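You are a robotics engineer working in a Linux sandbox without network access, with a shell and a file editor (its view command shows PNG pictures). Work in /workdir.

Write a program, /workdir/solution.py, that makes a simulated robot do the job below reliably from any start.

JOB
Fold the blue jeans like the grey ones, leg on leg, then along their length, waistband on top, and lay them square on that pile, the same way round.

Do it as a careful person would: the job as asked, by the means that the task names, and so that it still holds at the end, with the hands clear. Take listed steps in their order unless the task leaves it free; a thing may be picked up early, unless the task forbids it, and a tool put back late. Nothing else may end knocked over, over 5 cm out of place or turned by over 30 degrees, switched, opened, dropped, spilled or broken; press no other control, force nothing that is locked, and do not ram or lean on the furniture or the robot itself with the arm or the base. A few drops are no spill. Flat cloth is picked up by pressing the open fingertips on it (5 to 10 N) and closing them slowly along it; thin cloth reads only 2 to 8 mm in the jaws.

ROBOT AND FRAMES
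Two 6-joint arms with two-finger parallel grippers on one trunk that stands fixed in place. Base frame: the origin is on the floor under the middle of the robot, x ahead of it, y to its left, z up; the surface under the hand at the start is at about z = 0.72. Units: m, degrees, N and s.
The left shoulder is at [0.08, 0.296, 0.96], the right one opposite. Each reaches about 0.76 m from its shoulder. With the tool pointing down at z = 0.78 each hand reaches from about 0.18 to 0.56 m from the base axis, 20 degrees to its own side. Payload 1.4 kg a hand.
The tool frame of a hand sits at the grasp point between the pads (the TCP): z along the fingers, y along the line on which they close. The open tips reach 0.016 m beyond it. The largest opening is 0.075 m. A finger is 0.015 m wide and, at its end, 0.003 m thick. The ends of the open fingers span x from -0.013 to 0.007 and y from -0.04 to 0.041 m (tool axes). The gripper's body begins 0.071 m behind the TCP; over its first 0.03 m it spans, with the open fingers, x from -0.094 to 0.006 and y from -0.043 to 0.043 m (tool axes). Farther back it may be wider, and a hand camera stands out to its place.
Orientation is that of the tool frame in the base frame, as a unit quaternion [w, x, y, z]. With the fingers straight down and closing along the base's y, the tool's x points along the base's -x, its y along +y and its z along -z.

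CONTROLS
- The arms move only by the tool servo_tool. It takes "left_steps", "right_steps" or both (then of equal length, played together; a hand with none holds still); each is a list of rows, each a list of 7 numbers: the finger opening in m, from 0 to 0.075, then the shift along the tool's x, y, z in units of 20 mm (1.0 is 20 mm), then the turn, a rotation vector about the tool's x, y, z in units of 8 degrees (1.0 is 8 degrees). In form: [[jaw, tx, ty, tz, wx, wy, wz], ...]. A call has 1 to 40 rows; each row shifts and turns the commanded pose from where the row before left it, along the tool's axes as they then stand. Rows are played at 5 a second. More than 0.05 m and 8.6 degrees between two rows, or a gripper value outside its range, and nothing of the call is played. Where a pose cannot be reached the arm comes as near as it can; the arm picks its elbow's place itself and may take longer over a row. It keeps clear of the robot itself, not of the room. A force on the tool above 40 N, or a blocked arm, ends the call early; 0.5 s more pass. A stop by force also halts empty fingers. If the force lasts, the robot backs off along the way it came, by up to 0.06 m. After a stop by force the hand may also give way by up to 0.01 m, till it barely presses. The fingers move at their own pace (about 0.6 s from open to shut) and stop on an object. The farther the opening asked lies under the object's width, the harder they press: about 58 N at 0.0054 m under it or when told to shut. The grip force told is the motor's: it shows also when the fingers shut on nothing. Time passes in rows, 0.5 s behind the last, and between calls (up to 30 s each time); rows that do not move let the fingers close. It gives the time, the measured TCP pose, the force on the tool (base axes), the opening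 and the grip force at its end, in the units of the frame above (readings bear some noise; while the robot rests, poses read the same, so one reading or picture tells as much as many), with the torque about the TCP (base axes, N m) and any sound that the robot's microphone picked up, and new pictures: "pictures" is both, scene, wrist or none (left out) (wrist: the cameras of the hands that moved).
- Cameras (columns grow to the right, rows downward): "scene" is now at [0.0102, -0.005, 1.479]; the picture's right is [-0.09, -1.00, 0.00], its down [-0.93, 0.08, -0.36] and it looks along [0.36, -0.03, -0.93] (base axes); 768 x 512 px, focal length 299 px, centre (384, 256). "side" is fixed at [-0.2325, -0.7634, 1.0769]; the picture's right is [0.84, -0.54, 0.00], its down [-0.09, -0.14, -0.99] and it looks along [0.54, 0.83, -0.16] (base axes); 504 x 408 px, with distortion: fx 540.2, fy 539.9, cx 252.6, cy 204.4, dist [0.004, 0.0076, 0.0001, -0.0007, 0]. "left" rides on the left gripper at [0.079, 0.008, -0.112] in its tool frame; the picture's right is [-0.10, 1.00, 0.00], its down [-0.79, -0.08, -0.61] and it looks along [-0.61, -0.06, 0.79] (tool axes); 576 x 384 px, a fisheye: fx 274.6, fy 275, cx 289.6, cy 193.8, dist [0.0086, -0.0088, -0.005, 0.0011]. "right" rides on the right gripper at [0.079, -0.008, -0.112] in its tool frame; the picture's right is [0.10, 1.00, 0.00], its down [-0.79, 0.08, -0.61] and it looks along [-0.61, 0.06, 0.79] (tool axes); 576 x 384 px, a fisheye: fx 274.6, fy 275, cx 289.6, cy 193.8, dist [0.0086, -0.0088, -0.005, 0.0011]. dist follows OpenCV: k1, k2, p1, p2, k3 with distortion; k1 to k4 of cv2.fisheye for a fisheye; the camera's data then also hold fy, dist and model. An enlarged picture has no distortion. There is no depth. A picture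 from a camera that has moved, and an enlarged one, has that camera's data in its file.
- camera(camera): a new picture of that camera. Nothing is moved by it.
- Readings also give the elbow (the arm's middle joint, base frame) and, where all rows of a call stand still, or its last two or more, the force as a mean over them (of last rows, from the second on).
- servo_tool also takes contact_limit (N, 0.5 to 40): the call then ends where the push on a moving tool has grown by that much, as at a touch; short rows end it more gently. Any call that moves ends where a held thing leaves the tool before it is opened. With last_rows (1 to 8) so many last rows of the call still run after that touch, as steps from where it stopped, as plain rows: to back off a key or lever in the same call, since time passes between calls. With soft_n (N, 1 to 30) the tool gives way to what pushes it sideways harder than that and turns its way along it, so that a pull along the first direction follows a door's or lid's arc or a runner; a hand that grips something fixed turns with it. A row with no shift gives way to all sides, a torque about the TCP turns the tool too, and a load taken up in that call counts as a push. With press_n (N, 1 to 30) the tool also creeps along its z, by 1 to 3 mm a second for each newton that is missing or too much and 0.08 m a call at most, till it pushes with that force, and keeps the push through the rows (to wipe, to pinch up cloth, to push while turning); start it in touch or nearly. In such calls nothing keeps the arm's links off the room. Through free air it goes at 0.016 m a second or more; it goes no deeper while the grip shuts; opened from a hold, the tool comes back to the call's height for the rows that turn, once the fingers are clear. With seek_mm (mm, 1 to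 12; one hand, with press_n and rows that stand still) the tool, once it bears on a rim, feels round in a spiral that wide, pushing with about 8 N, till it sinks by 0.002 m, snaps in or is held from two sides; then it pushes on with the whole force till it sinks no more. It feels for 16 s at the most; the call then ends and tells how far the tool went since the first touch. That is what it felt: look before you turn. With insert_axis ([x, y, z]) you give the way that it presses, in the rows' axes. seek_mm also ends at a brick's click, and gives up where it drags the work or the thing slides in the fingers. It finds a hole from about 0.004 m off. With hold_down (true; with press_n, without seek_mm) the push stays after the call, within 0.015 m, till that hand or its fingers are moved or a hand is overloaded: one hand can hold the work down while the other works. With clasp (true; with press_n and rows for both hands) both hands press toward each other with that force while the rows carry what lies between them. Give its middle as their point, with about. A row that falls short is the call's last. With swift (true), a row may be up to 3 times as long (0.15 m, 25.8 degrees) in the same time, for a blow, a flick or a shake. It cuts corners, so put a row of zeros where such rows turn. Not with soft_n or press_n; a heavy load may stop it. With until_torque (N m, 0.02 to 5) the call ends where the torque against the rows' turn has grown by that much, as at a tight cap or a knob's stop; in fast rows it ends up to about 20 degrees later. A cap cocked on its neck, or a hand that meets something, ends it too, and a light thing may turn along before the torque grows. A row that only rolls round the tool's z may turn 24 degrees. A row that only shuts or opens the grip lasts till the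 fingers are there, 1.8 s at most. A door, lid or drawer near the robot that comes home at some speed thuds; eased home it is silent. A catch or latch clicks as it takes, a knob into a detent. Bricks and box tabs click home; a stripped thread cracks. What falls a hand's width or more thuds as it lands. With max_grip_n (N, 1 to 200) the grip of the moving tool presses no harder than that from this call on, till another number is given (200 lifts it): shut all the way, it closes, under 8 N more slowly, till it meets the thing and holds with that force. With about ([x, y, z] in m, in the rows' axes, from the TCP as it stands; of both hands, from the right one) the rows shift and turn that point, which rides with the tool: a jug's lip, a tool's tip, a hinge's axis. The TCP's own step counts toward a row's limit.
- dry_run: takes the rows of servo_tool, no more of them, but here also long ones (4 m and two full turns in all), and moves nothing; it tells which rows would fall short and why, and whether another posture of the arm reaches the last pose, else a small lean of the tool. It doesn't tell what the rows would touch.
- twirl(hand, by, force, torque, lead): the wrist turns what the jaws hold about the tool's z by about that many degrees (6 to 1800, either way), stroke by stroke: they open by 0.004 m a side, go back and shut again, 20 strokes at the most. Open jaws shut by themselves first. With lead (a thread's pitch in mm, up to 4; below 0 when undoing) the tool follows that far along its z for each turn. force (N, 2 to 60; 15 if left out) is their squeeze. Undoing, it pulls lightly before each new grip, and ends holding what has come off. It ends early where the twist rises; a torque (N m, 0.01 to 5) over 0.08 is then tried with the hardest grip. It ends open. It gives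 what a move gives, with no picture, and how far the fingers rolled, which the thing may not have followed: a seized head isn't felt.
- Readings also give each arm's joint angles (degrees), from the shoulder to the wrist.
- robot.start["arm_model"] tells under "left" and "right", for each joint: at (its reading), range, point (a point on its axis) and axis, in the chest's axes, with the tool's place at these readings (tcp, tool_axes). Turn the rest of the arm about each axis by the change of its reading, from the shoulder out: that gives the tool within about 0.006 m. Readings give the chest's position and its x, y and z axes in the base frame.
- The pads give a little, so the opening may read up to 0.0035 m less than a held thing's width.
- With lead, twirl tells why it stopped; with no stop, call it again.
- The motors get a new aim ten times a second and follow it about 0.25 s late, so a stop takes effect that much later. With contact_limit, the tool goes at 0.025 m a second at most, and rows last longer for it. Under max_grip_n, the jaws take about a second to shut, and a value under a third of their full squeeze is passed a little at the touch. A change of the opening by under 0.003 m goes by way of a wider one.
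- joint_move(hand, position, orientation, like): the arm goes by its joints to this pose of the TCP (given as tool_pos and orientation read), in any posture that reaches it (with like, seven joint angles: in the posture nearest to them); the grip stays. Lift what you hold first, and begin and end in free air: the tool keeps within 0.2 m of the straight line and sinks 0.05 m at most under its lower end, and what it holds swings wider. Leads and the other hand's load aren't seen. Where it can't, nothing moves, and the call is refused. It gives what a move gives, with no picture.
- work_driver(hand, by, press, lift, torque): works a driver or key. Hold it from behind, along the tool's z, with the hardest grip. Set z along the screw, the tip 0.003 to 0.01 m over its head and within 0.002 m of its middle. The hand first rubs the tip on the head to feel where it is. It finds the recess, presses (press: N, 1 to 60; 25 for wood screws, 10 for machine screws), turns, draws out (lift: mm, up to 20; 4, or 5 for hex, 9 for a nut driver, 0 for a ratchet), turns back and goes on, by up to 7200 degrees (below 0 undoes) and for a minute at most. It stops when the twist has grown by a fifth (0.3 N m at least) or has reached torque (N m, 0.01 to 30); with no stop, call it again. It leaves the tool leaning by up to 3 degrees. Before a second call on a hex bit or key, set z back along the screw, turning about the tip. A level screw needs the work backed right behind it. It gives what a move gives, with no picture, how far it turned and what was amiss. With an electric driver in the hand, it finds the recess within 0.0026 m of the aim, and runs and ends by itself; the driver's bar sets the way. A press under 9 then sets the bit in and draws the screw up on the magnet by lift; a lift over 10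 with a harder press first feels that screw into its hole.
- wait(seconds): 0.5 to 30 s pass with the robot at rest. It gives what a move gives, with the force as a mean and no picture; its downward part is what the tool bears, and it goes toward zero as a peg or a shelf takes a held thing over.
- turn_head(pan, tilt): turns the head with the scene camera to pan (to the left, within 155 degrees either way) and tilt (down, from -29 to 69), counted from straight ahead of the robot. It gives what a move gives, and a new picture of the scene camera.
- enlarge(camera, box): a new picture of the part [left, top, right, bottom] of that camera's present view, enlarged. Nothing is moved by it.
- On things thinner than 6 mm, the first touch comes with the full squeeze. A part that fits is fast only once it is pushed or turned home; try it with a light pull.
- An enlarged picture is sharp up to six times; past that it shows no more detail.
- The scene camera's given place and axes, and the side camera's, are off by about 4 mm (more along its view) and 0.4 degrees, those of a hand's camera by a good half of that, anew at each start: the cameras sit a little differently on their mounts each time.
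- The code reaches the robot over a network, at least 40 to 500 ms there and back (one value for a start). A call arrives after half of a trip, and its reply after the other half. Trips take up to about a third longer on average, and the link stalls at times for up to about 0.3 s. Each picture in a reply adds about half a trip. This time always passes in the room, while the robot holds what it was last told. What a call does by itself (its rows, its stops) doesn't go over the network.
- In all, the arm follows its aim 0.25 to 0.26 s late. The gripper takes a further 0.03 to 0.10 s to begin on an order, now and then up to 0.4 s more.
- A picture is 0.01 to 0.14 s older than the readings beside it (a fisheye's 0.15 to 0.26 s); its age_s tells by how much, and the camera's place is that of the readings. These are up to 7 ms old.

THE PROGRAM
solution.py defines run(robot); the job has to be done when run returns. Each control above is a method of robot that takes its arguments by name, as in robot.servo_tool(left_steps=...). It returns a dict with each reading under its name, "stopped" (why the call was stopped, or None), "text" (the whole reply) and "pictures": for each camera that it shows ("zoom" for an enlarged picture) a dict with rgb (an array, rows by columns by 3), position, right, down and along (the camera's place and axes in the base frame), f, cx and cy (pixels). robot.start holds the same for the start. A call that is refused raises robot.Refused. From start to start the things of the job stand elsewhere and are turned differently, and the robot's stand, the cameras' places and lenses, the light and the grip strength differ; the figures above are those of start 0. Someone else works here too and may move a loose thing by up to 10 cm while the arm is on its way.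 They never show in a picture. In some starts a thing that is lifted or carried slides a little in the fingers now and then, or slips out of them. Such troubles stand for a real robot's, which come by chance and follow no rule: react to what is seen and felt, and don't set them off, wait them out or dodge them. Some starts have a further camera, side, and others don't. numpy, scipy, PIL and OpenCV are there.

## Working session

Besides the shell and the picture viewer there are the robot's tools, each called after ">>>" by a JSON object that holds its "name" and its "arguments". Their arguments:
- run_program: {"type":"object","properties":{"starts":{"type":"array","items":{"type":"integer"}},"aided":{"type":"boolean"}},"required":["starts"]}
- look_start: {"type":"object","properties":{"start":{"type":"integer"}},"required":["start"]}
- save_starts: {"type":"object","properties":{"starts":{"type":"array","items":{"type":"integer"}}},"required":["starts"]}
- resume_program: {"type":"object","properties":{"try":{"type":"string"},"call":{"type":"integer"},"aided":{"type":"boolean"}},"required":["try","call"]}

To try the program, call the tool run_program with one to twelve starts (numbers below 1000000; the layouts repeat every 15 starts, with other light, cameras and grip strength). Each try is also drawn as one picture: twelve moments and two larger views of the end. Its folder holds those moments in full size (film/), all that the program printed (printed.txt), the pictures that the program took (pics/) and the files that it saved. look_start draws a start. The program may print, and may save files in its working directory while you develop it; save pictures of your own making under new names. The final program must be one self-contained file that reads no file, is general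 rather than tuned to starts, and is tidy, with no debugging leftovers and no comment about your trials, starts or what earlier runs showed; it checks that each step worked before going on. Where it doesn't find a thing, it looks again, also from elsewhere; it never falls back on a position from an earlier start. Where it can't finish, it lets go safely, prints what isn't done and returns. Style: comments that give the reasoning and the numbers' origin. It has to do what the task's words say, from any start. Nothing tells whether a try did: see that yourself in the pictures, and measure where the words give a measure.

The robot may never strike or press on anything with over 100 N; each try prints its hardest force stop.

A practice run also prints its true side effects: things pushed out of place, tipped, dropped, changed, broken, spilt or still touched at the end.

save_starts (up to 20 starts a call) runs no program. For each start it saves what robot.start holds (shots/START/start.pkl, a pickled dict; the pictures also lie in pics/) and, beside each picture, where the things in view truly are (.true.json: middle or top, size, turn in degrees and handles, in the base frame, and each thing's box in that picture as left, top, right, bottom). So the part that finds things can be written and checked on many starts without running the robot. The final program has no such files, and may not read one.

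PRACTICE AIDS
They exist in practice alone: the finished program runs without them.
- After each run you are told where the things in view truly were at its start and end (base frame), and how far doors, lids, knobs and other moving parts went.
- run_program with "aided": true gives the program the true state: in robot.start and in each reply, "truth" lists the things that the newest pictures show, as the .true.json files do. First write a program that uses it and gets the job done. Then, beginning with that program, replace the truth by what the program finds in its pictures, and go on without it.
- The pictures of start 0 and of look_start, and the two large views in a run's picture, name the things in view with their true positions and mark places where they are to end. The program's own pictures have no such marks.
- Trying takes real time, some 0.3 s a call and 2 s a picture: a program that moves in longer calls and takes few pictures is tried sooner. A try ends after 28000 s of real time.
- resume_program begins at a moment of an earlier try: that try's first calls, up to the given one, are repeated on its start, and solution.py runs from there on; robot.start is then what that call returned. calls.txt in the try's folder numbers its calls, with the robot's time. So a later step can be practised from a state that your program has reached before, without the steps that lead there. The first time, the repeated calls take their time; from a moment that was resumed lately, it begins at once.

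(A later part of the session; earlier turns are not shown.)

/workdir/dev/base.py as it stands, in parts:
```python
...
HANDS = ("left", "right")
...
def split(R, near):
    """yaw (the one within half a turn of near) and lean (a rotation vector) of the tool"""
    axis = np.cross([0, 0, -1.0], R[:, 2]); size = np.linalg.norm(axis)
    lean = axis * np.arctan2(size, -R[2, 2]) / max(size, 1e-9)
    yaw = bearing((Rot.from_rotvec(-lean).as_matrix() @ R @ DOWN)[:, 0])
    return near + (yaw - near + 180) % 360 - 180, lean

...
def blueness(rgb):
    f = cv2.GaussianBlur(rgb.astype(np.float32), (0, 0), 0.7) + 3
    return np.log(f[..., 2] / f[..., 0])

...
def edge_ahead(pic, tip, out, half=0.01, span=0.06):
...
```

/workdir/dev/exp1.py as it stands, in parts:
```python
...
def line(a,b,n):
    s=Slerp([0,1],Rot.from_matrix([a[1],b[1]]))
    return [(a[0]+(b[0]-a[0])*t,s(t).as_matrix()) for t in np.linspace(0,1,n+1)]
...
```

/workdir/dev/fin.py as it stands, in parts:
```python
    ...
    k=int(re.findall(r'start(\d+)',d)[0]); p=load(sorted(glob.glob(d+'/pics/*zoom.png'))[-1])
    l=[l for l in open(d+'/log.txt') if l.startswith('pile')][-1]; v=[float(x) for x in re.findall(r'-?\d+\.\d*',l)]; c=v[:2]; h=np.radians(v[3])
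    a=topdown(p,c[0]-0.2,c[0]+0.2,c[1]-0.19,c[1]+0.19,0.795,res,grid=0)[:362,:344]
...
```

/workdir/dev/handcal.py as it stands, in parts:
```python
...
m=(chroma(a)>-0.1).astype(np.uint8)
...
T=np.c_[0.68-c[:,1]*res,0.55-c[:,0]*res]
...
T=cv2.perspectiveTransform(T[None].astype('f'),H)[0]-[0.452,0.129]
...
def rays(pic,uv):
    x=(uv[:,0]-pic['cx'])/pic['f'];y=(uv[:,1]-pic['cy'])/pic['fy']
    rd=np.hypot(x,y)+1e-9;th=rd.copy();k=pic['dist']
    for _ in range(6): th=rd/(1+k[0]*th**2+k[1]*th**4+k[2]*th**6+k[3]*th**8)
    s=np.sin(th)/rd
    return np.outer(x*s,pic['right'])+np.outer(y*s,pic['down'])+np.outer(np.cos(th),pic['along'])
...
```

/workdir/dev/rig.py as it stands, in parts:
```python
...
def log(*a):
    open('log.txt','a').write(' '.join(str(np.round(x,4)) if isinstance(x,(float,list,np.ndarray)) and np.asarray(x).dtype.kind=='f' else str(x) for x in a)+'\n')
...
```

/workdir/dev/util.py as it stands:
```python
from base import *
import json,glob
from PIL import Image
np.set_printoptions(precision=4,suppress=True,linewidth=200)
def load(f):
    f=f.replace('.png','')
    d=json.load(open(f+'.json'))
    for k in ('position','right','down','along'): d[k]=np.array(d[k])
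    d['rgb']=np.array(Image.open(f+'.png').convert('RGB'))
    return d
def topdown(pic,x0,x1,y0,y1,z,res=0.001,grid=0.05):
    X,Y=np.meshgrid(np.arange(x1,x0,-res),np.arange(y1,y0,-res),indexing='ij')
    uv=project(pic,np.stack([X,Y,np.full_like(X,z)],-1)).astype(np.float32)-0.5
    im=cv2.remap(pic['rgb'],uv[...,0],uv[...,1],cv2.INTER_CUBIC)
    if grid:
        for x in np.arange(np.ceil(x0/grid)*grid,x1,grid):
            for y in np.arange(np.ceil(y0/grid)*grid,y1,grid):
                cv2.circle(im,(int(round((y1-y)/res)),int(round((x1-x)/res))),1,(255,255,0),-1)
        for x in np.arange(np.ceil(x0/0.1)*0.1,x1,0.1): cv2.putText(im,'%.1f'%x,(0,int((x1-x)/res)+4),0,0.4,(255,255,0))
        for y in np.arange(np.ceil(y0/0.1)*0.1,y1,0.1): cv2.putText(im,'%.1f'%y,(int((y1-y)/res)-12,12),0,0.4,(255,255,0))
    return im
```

View /workdir/pics/m.png

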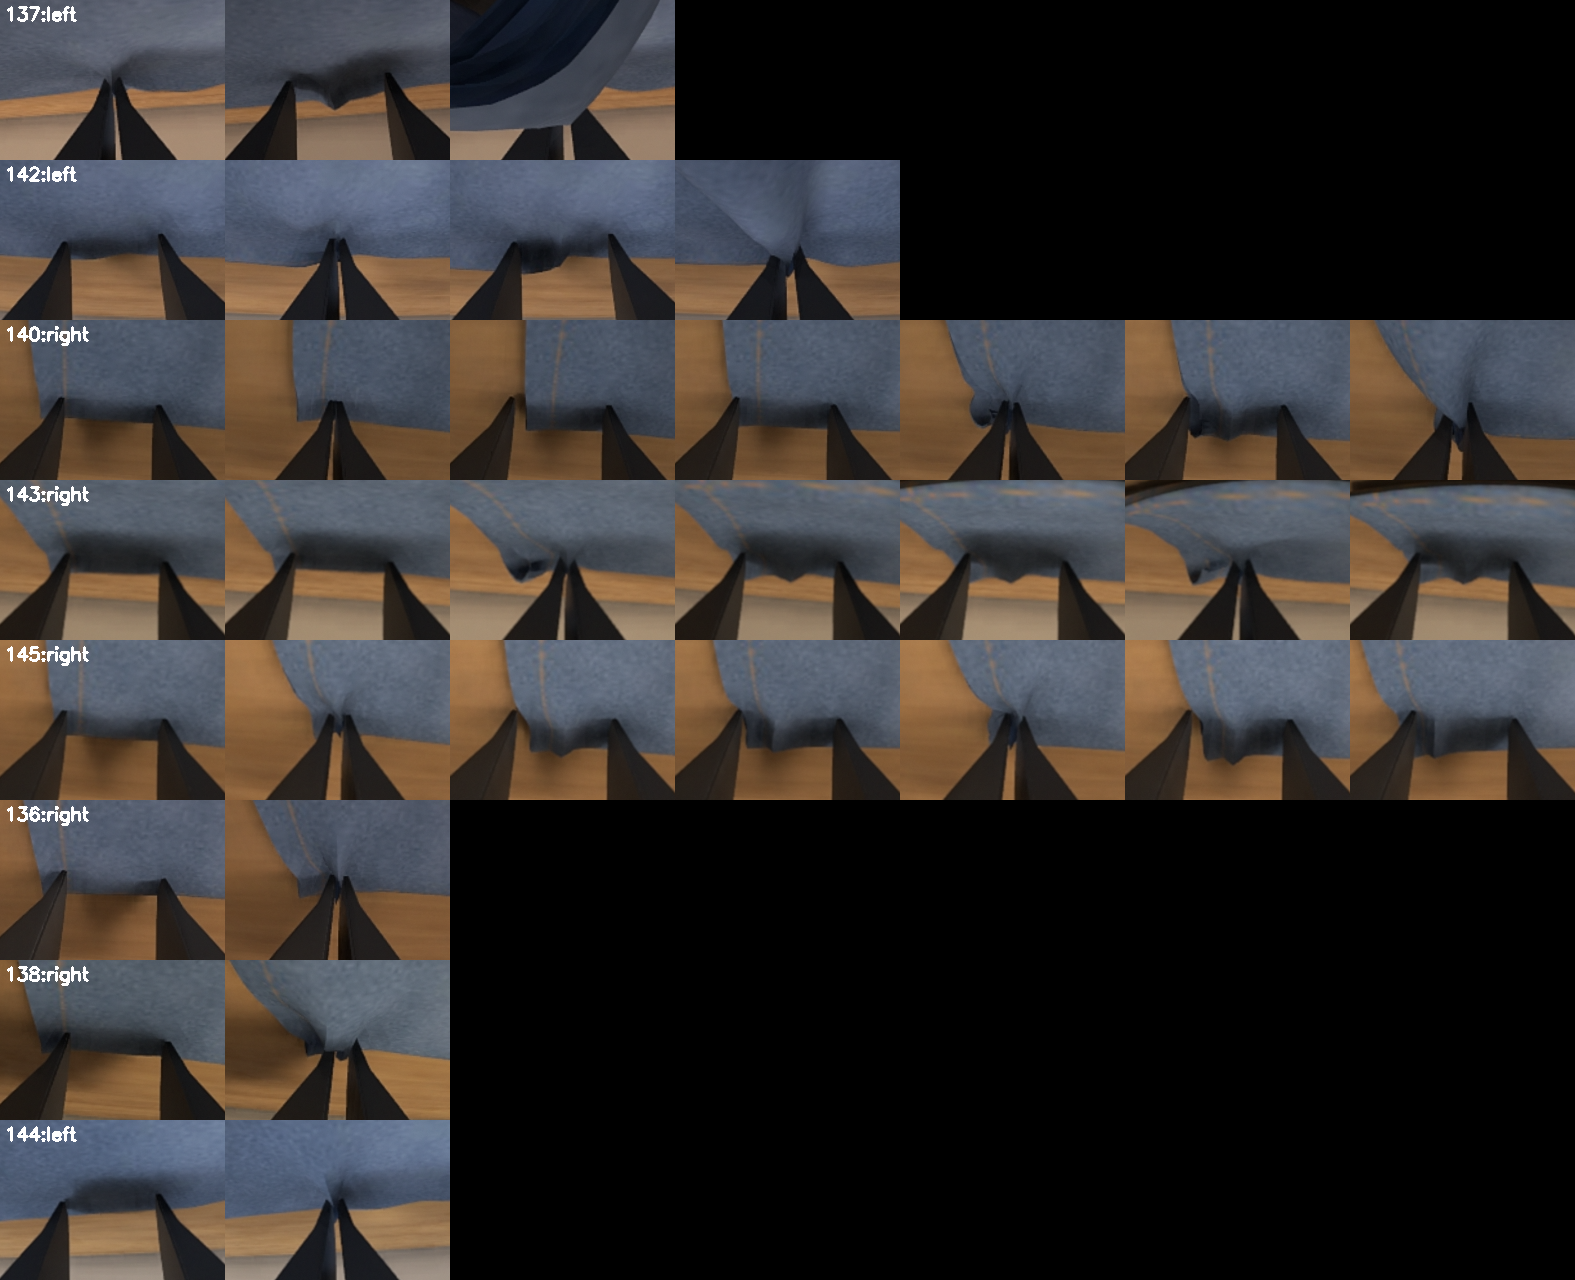

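```bash
cd /workdir/dev && cat handcal.py | head -50; python3 - <<'E'
from util import *
rows=[]
for s in (140,143,144):
    fs=sorted(glob.glob(f'/workdir/runs/030_start{s}/pics/*.png'))
    rows.append(np.hstack([np.array(Image.open([f for f in fs[4:] if f.endswith(h+'.png')][0]).convert('RGB')) for h in ('left','right')]))
Image.fromarray(np.vstack(rows)).save('/workdir/pics/m.png')
E
```

```text
from util import *
import pickle
from scipy.spatial import cKDTree
from scipy.ndimage import map_coordinates
def chroma(rgb):
    f=cv2.GaussianBlur(rgb.astype(np.float32),(0,0),0.8)+2
    return np.log(f[...,2]/f[...,0])
# template
z=load('../runs/004_start4/pics/005_zoom')
res=0.001
a=topdown(z,0.2,0.68,-0.28,0.55,0.726,res,0)
m=(chroma(a)>-0.1).astype(np.uint8)
c=max(cv2.findContours(m,cv2.RETR_EXTERNAL,cv2.CHAIN_APPROX_NONE)[0],key=len)[:,0]
T=np.c_[0.68-c[:,1]*res,0.55-c[:,0]*res]
meas=np.array([(0.340,0.5),(0.238,-0.211),(0.645,-0.232),(0.613,0.485)]);tru=np.array([[0.336,0.497],[0.229,-0.214],[0.634,-0.237],[0.612,0.482]])
H=cv2.getPerspectiveTransform(meas.astype('f'),tru.astype('f'))
T=cv2.perspectiveTransform(T[None].astype('f'),H)[0]-[0.452,0.129]
np.save('template.npy',T)
def rays(pic,uv):
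    x=(uv[:,0]-pic['cx'])/pic['f'];y=(uv[:,1]-pic['cy'])/pic['fy']
    rd=np.hypot(x,y)+1e-9;th=rd.copy();k=pic['dist']
    for _ in range(6): th=rd/(1+k[0]*th**2+k[1]*th**4+k[2]*th**6+k[3]*th**8)
    s=np.sin(th)/rd
    return np.outer(x*s,pic['right'])+np.outer(y*s,pic['down'])+np.outer(np.cos(th),pic['along'])
if __name__=='__main__':
  for s,cen in ((4,(0.452,0.129)),(6,(0.452,-0.012)),(8,(0.523,0.059))):
    _,log=pickle.load(open(f'../runs/006_start{s}/log.pkl','rb'))
    for h in HANDS:
        fs=sorted(glob.glob(f'../runs/006_start{s}/pics/*_{h}.png'))
        for k,f in enumerate(fs):
            pic=load(f)
            st=pickle.load(open(f'../shots/{s}/start.pkl','rb'))
            r=st if k==0 else log[(k-1)*7][2]
            tcp=np.array(r[h+'_tool_pos']);R=rot_of(r[h+'_orientation'])
            ch=chroma(pic['rgb']); br=pic['rgb'].max(2)
            blue=(ch>0.08)&(br>50); wood=(ch<-0.45)&(br>60)
            k5=np.ones((5,5),np.uint8)
            mid=(ch>-0.25).astype(np.uint8)
            edge=(mid-cv2.erode(mid,np.ones((3,3),np.uint8))>0)&(cv2.dilate(blue.astype(np.uint8),k5)>0)&(cv2.dilate(wood.astype(np.uint8),k5)>0)
            v,u=np.nonzero(edge); d=rays(pic,np.c_[u,v]+0.5)
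            if len(u)<150: continue
            tree=cKDTree(T+cen)
            def resid(x):
                Q=Rot.from_rotvec(x[:3]).as_matrix(); o=tcp+x[3:]+Q@(pic['position']-tcp); dd=d@Q.T
                l=(0.726-o[2])/np.minimum(dd[:,2],-0.05)
                return np.r_[tree.query((o+dd*l[:,None])[:,:2])[0]*(-dd[:,2])/l*0.2,x[3:]*0.2]
            x=np.zeros(6)
            for fsn in (0.02,0.005,0.001): x=least_squares(resid,x,loss='soft_l1',f_scale=fsn,x_scale=0.01).x
            print(s,h,k,len(u),'rot(base)',np.degrees(x[:3]).round(1),'rot(tool)',np.degrees(R.T@x[:3]).round(1),'dp',(x[3:]*1000).round(1),'res %.1f'%(1000*np.median(resid(x))),np.round(r[h+'_joint angles']))
```

View /workdir/pics/m.png

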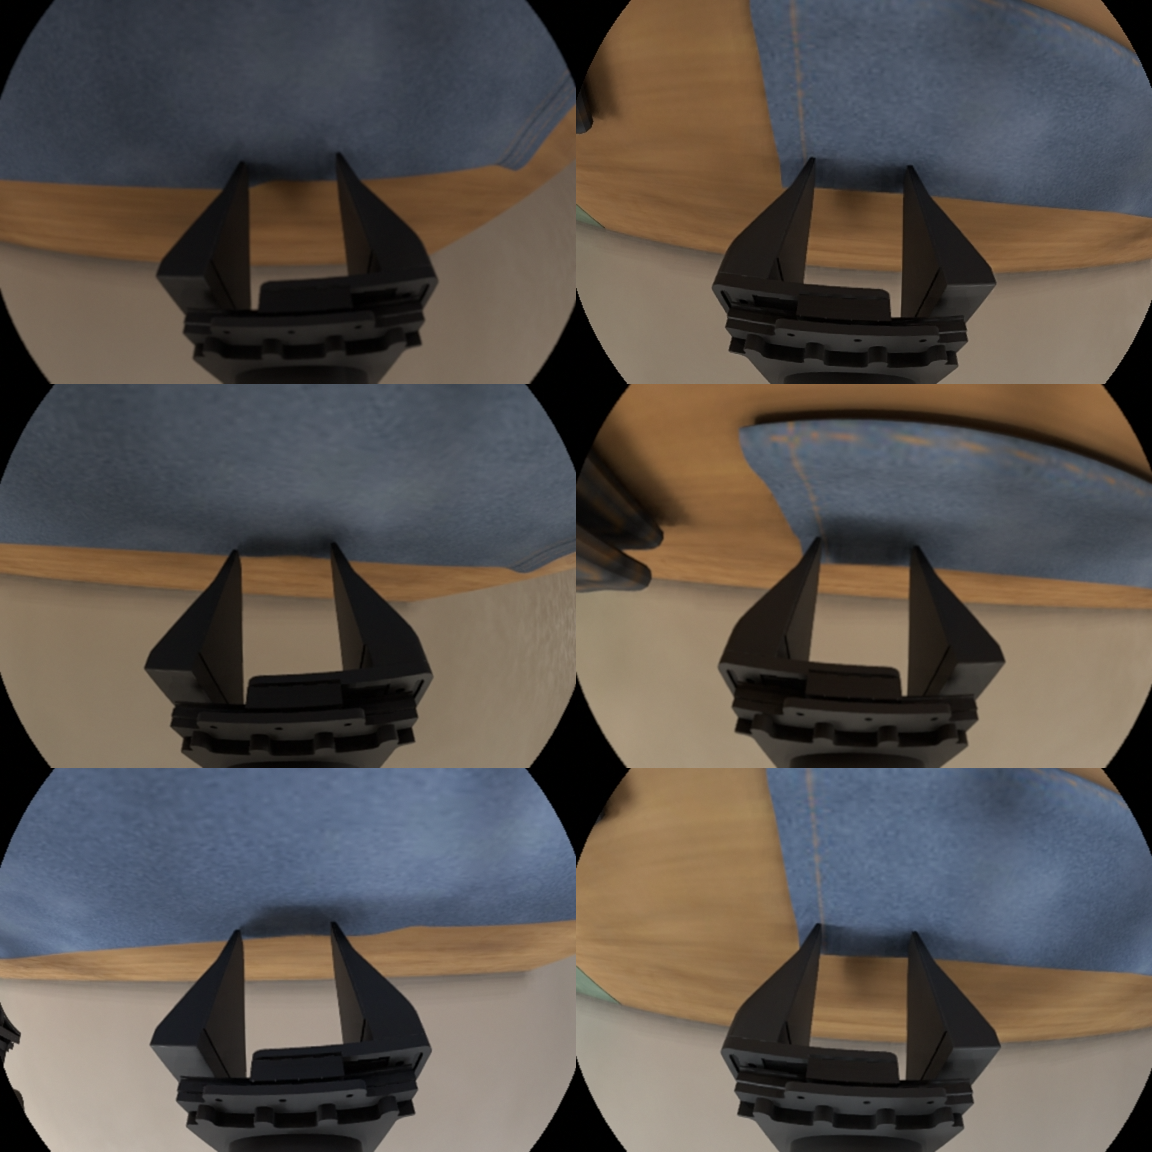

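```bash
cd /workdir/dev && cat > tilt.py <<'E'
from util import *
from handcal import rays
import re,sys
def hd(d): return np.array([np.cos(np.radians(d)),np.sin(np.radians(d)),0])
def plane(d):
    best=None; rs=np.random.RandomState(0)
    for _ in range(80):
        a,b=d[rs.choice(len(d),2,replace=False)]; n=np.cross(a,b)
        if np.linalg.norm(n)<0.15: continue
        n/=np.linalg.norm(n); on=np.abs(d@n)<0.005
        if best is None or on.sum()>best.sum(): best=on
    n=np.linalg.svd(d[best],full_matrices=False)[2][2]
    return n*np.sign(n[2]),best.sum()
def measure(pic,h):
    b=blueness(pic['rgb']); lum=pic['rgb'].max(2); far=[]; cloth=[]
    for u in list(range(40,150,2))+list(range(430,540,2))+list(range(272,310,2)):
        c=b[100:330,u]; wood=c<-0.55
        if wood.sum()<4: continue
        k=np.nonzero(wood)[0]; w=np.median(c[wood]); lo,hi=k[0],k[-1]
        if hi+6<len(c) and lum[100+hi+5,u]>50:
            g=c[hi+5]; j=hi-2
            while j<hi+5 and c[j+1]<(w+g)/2: j+=1
            far.append((u+0.5,100+j+0.5+np.clip(((w+g)/2-c[j])/(c[j+1]-c[j]+1e-6),0,1)))
        if lo>6 and c[lo-5]>-0.2 and lum[100+lo-5,u]>25 and (u>270 if h=='right' else u<310): cloth.append((u+0.5,100+lo-0.5))
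    n1,k1=plane(rays(pic,np.array(far))); n2,k2=plane(rays(pic,np.array(cloth)))
    S=hd(-93.3); T=hd(-3.3); Z=np.array([0,0,1.])
    # small turns about T and Z bring both planes onto S
    A=np.array([[np.cross(T,n)@S,np.cross(Z,n)@S] for n in (n1,n2)]); r=-np.array([n1@S,n2@S])
    x=np.linalg.solve(A.T@A+np.diag([0,0.003]),A.T@r)
    sg=1 if h=='right' else -1
    R=np.array([pic['right'],pic['down'],pic['along']]).T
    tx,ty,tz=R@[0.1*sg,-0.79,-0.61],R@[0.995,0.08*sg,0.06*sg],R@[0,-0.61,0.79]
    Q=Rot.from_rotvec(T*x[0]+Z*x[1]).as_matrix()
    tcp=pic['position']-(0.079*tx-0.008*sg*ty-0.112*tz)
    corner=tcp+0.016*tz+0.007*tx
    out=np.cross(ty,Z); out*=np.sign(out[0])
    e=edge_ahead(pic,corner,out,0.006,0.08)
    return np.degrees(np.arcsin(ty[2])),np.degrees(np.arcsin((Q@ty)[2])),np.degrees(x[1]),k1,k2,e,np.degrees(np.arccos(-tz[2]/np.linalg.norm(tz)))
if __name__=='__main__':
  res=[]
  for d in sorted(glob.glob('/workdir/runs/02[4-9]_*')+glob.glob('/workdir/runs/03*')):
    try: L=open(d+'/log.txt').read()
    except: continue
    L=L[L.find('legs'):]; L=L[:L.find('  off')] if '  off' in L else L
    for h in HANDS:
        fs=[f for f in sorted(glob.glob(d+f'/pics/*_{h}.png'))[1:]]; i=0; att=0
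        for l in L.split('\n'):
            if l.startswith('  settle '+h[0]): i+=1; last=l
            elif l.startswith('  w ') and h in l:
                names=re.findall(r"'(\w+)'",l); arr=[[float(x) for x in a.split()] for a in re.findall(r'\[([-\d. e]+)\]',l)]
                j=names.index(h)
                if att==0:
                    try: res.append((d[-12:].replace('start',''),h,arr[0][j],arr[2][j],arr[1][j],*measure(load(fs[i-1]),h)))
                    except Exception as e: pass
                i+=1; att+=1
  import pickle; pickle.dump(res,open('tilt.pkl','wb'))
  W,H=700,420; ims=[]
  for h in HANDS:
    row=[]
    for xi,lo,hi,yi,l2,h2 in ((6,-8,8,10,-0.01,0.05),(11,15,50,10,-0.01,0.05)):
        im=np.full((H,W,3),255,np.uint8)
        X=lambda v:int((v-lo)/(hi-lo)*W); Y=lambda v:int(H-(v-l2)/(h2-l2)*H)
        for v in np.linspace(lo,hi,9 if xi==6 else 8): cv2.line(im,(X(v),0),(X(v),H),(220,220,220)); cv2.putText(im,'%g'%v,(X(v),H-4),0,0.45,(0,0,0))
        for v in np.arange(l2,h2,0.01): cv2.line(im,(0,Y(v)),(W,Y(v)),(220,220,220)); cv2.putText(im,'%.2f'%v,(0,Y(v)),0,0.45,(0,0,0))
        for r in res:
            if r[1]==h: cv2.circle(im,(X(r[xi]),Y(r[yi])),5,(0,0,0) if r[3]<0.0016 else (255,0,0) if r[3]<0.0028 else (0,170,0) if r[3]<0.006 else (0,0,255),-1)
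        row.append(im)
    ims.append(np.hstack(row))
  Image.fromarray(np.vstack(ims)).save('/workdir/pics/m.png'); print(len(res))
  for h in HANDS: print(h,np.percentile([r[5:] for r in res if r[1]==h],[10,50,90],axis=0).round(3))
E
python3 tilt.py
```

```text
168
left [[ -5.974  -8.497 -25.927  55.     36.      0.017  19.572]
 [  1.112  -5.033 -21.985  74.     46.      0.022  23.721]
 [  2.362  -0.718  -1.779  75.7    56.4     0.03   38.206]]
right [[ -0.509  -0.656  -5.253 107.3    62.      0.018  19.6  ]
 [  0.708   0.345  -1.373 125.     74.      0.022  25.913]
 [  5.85    5.103   1.51  129.     74.      0.03   34.733]]
```

View /workdir/pics/m.png

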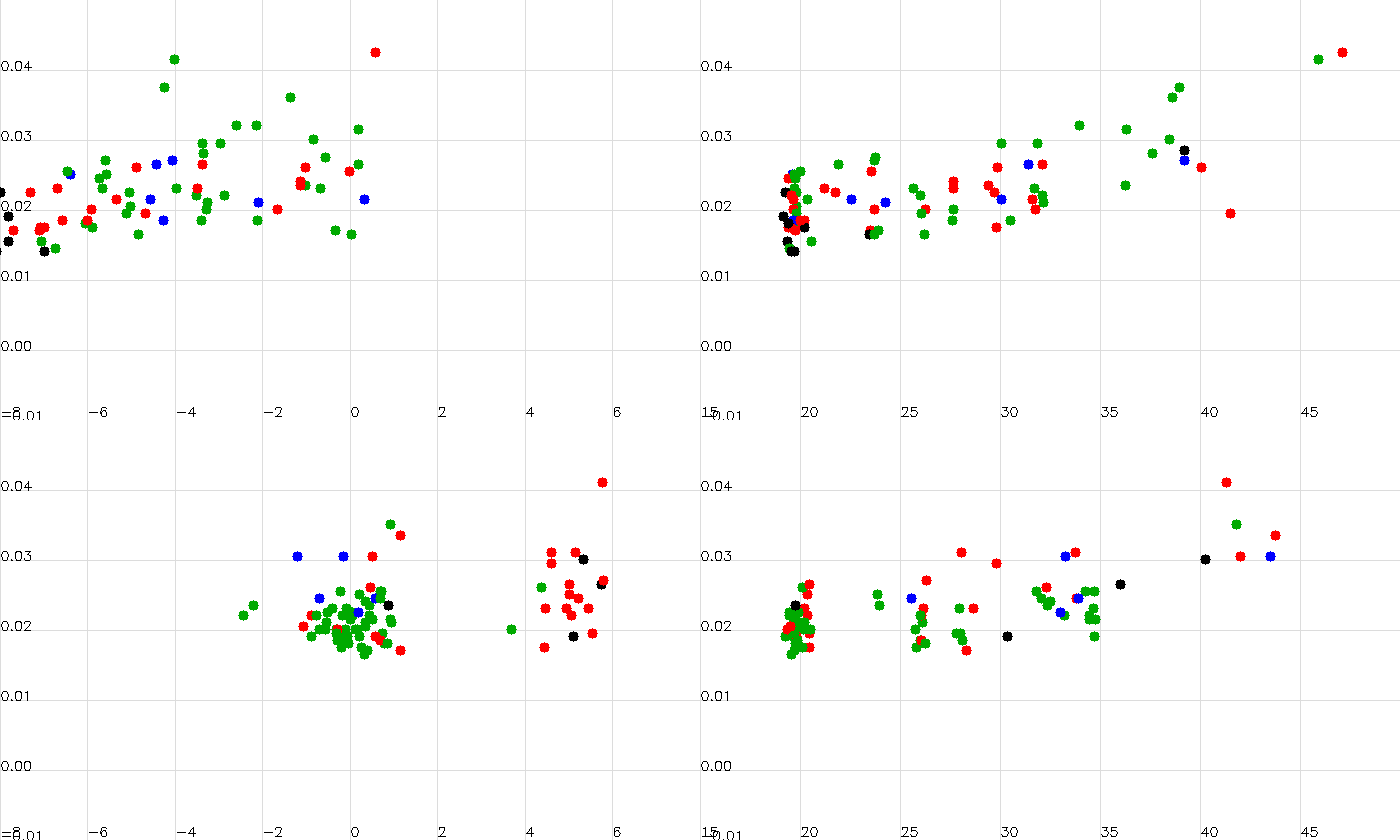

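```bash
cd /workdir/dev && python3 - <<'E'
import pickle,numpy as np
res=pickle.load(open('tilt.pkl','rb'))
for r in res:
    if r[1]=='right' and (abs(r[6])>2 or r[3]<0.0028): print(r[0],r[1],r[2:5],np.round(r[5:],3))
print()
for r in res:
    if r[1]=='left' and ('030' in r[0] or r[0][-3:] in('120','123')): print(r[0],r[1],r[2:5],np.round(r[5:],3))
E
ls ../runs | cut -c1-3 | uniq -c | tr '\n' ' '
```

```text
s/024_0 right (0.002, 0.0019, 8.3) [ 5.720e+00  5.014e+00 -7.801e+00  1.180e+02  6.400e+01  2.500e-02
  2.035e+01]
/024_11 right (0.0021, 0.002, 6.0) [ 5.892e+00  5.159e+00 -9.420e-01  1.140e+02  6.200e+01  3.100e-02
  3.379e+01]
/024_13 right (0.0038, 0.0034, 9.1) [ 5.8060e+00  4.3700e+00 -4.0970e+00  1.1000e+02  6.4000e+01  2.6000e-02
  2.0143e+01]
/024_14 right (0.0022, 0.0022, 2.5) [ 6.4510e+00  4.5990e+00 -4.9520e+00  1.1100e+02  6.2000e+01  3.1000e-02
  2.8097e+01]
s/024_4 right (0.0018, 0.0018, 4.9) [ 5.7800e+00  5.4510e+00 -3.9250e+00  1.0800e+02  6.4000e+01  2.3000e-02
  2.6161e+01]
s/024_5 right (0.0029, 0.0023, 3.1) [ 6.0760e+00  5.0700e+00 -2.6630e+00  1.2700e+02  6.3000e+01  2.2000e-02
  2.0376e+01]
s/024_8 right (0.0046, 0.0024, 6.5) [ 5.3500e-01  1.1530e+00 -8.7300e-01  1.1300e+02  7.4000e+01  3.4000e-02
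  4.3778e+01]
s/024_9 right (0.0027, 0.0023, 3.9) [ 5.7100e+00  4.9560e+00 -6.2330e+00  1.2500e+02  6.1000e+01  2.3000e-02
  2.8681e+01]
s/025_0 right (0.0026, 0.0026, 5.1) [ 5.7440e+00  5.0100e+00 -7.9540e+00  1.1500e+02  6.5000e+01  2.7000e-02
  2.0489e+01]
s/025_1 right (0.0017, 0.0017, 7.9) [ 5.9330e+00  4.4470e+00 -5.5580e+00  1.1800e+02  6.5000e+01  1.8000e-02
  2.0461e+01]
/025_11 right (0.0027, 0.0026, 5.9) [ 5.8510e+00  5.2320e+00 -4.4600e-01  1.2300e+02  6.0000e+01  2.5000e-02
  3.3837e+01]
/025_13 right (0.005, 0.0022, 9.2) [ 5.7990e+00  4.4790e+00 -3.7680e+00  1.1000e+02  6.2000e+01  2.3000e-02
  2.0232e+01]
/025_14 right (0.0016, 0.0016, 3.3) [ 6.4010e+00  4.6010e+00 -4.7150e+00  1.1000e+02  6.1000e+01  3.0000e-02
  2.9837e+01]
s/025_2 right (0.0, 0.0, 4.3) [ 6.3570e+00  5.3300e+00 -6.5020e+00  1.2400e+02  6.0000e+01  3.0000e-02
  4.0275e+01]
s/025_3 right (0.0, 0.0, 6.0) [ 5.8490e+00  5.7400e+00 -1.9560e+00  1.0800e+02  6.0000e+01  2.7000e-02
  3.6044e+01]
s/025_4 right (0.0024, 0.0024, 6.6) [ 5.7990e+00  5.7960e+00 -3.1640e+00  1.0800e+02  6.3000e+01  2.7000e-02
  2.6302e+01]
s/025_5 right (0.0049, 0.0019, 2.5) [ 5.9290e+00  5.5320e+00 -7.8000e-01  1.2800e+02  6.2000e+01  2.0000e-02
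  2.0485e+01]
s/025_7 right (0.0031, 0.0029, 4.1) [ 6.7410e+00  3.6980e+00 -2.3060e+00  1.2400e+02  6.1000e+01  2.0000e-02
  2.0533e+01]
s/025_8 right (0.0022, 0.0022, 4.4) [ 5.6920e+00  5.7700e+00 -3.1140e+00  8.2000e+01  5.9000e+01  4.1000e-02
  4.1348e+01]
s/025_9 right (0.0, 0.0, 7.4) [ 5.6630e+00  5.1170e+00 -5.5780e+00  1.2700e+02  7.0000e+01  1.9000e-02
  3.0359e+01]
/026_11 right (0.0023, 0.0023, 6.7) [8.360e-01 4.740e-01 6.870e-01 1.290e+02 7.400e+01 2.600e-02 3.231e+01]
s/027_5 right (0.0021, 0.0021, 8.7) [6.4000e-01 5.9000e-01 4.6400e-01 1.2800e+02 7.4000e+01 1.9000e-02
 1.9827e+01]
s/027_9 right (0.0018, 0.0018, 10.1) [ 1.881e+00  1.159e+00 -3.402e+00  1.290e+02  6.700e+01  1.700e-02
  2.832e+01]
028_114 right (0.0071, 0.0039, 10.3) [-9.3000e-01 -2.2080e+00 -3.7520e+00  1.0600e+02  7.4000e+01  2.4000e-02
  2.3966e+01]
028_115 right (0.0045, 0.002, 8.1) [-2.7000e-01 -2.8700e-01 -1.2370e+00  1.2900e+02  7.4000e+01  2.0000e-02
  1.9388e+01]
029_124 right (0.0032, 0.0027, 6.5) [-1.5330e+00 -8.8700e-01 -1.2090e+00  1.2900e+02  7.4000e+01  2.2000e-02
  2.6057e+01]
029_129 right (0.002, 0.002, 9.6) [ 1.5850e+00  7.0100e-01 -3.1570e+00  1.2800e+02  7.3000e+01  1.9000e-02
  2.6069e+01]
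030_140 right (0.0013, 0.001, 7.0) [ 1.3330e+00  8.9000e-01 -2.4400e-01  1.2800e+02  7.4000e+01  2.4000e-02
  1.9757e+01]
030_142 right (0.0055, 0.0047, 7.5) [-1.7500e-01 -2.4420e+00 -5.0900e-01  6.5000e+01  6.6000e+01  2.2000e-02
  1.9482e+01]
030_143 right (0.0021, 0.0021, 6.0) [-9.5000e-02  5.1800e-01 -9.6100e-01  1.1600e+02  7.4000e+01  3.1000e-02
  4.2009e+01]
030_145 right (0.0057, 0.0022, 8.8) [-1.1420e+00 -1.0720e+00 -1.7760e+00  1.2400e+02  7.4000e+01  2.1000e-02
  1.9536e+01]

029_120 left (0.0042, 0.004, 6.6) [ 1.9160e+00  1.9600e-01 -1.1980e+00  7.4000e+01  5.5000e+01  2.7000e-02
  2.1902e+01]
029_123 left (0.0044, 0.0041, 8.3) [ 9.4400e-01 -1.3560e+00 -7.3400e-01  7.4000e+01  5.5000e+01  3.6000e-02
  3.8648e+01]
030_135 left (0.0039, 0.0038, 8.5) [ 8.0600e-01 -3.3600e-01 -3.9700e-01  7.6000e+01  5.5000e+01  1.7000e-02
  2.3928e+01]
030_136 left (0.0041, 0.0041, 6.6) [ 2.5150e+00  2.8000e-02 -8.5000e-01  7.1000e+01  5.5000e+01  1.7000e-02
  2.3724e+01]
030_137 left (0.0019, 0.0019, 6.3) [-1.8760e+00  5.7500e-01 -7.9850e+00  1.1300e+02  7.4000e+01  4.3000e-02
  4.7141e+01]
030_138 left (0.0036, 0.0031, 9.5) [ 7.3900e-01 -8.3400e-01 -5.2600e-01  7.4000e+01  5.5000e+01  3.0000e-02
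  3.8459e+01]
030_139 left (0.0063, 0.0062, 8.8) [ 2.1210e+00  3.4200e-01 -1.7080e+00  7.9000e+01  6.2000e+01  2.2000e-02
  3.0082e+01]
030_140 left (0.0046, 0.0045, 10.7) [-3.0900e+00 -2.1170e+00 -3.4310e+00  7.5000e+01  5.5000e+01  1.9000e-02
  3.0538e+01]
030_141 left (0.0055, 0.0055, 7.1) [-1.1350e+00 -6.6900e-01 -5.7280e+00  9.2000e+01  5.5000e+01  2.3000e-02
  3.1701e+01]
030_142 left (0.0023, 0.0023, 7.0) [ 2.3630e+00 -1.1280e+00 -8.6600e-01  7.7000e+01  5.5000e+01  2.4000e-02
  2.9437e+01]
030_143 left (0.005, 0.005, 9.3) [ 1.9970e+00 -4.0130e+00 -1.1263e+01  7.4000e+01  6.7000e+01  4.2000e-02
  4.5938e+01]
030_144 left (0.0031, 0.0031, 8.0) [ 1.3030e+00 -3.3560e+00 -5.3610e+00  8.8000e+01  7.4000e+01  2.8000e-02
  3.7616e+01]
030_145 left (0.0084, 0.0082, 8.0) [-2.2350e+00 -2.0870e+00 -1.9420e+00  7.9000e+01  5.5000e+01  2.1000e-02
  2.4284e+01]
030_146 left (0.0032, 0.0027, 7.0) [-1.5550e+00 -1.0120e+00 -8.9860e+00  7.7000e+01  6.6000e+01  2.6000e-02
  4.0085e+01]
      1 002       1 003       1 004       1 005       3 006       1 007       1 008       2 009       6 011       6 012      12 013       6 014       1 015      12 016      12 017      12 018       1 019      12 020       1 021      12 022      12 023      12 024      12 025      12 026      12 027      12 028      12 029      12 030 
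```

```bash
cd /workdir/dev && python3 stages.py 030 0.001 136,140,141,144,146 0 1
```

```text
(no output)
```

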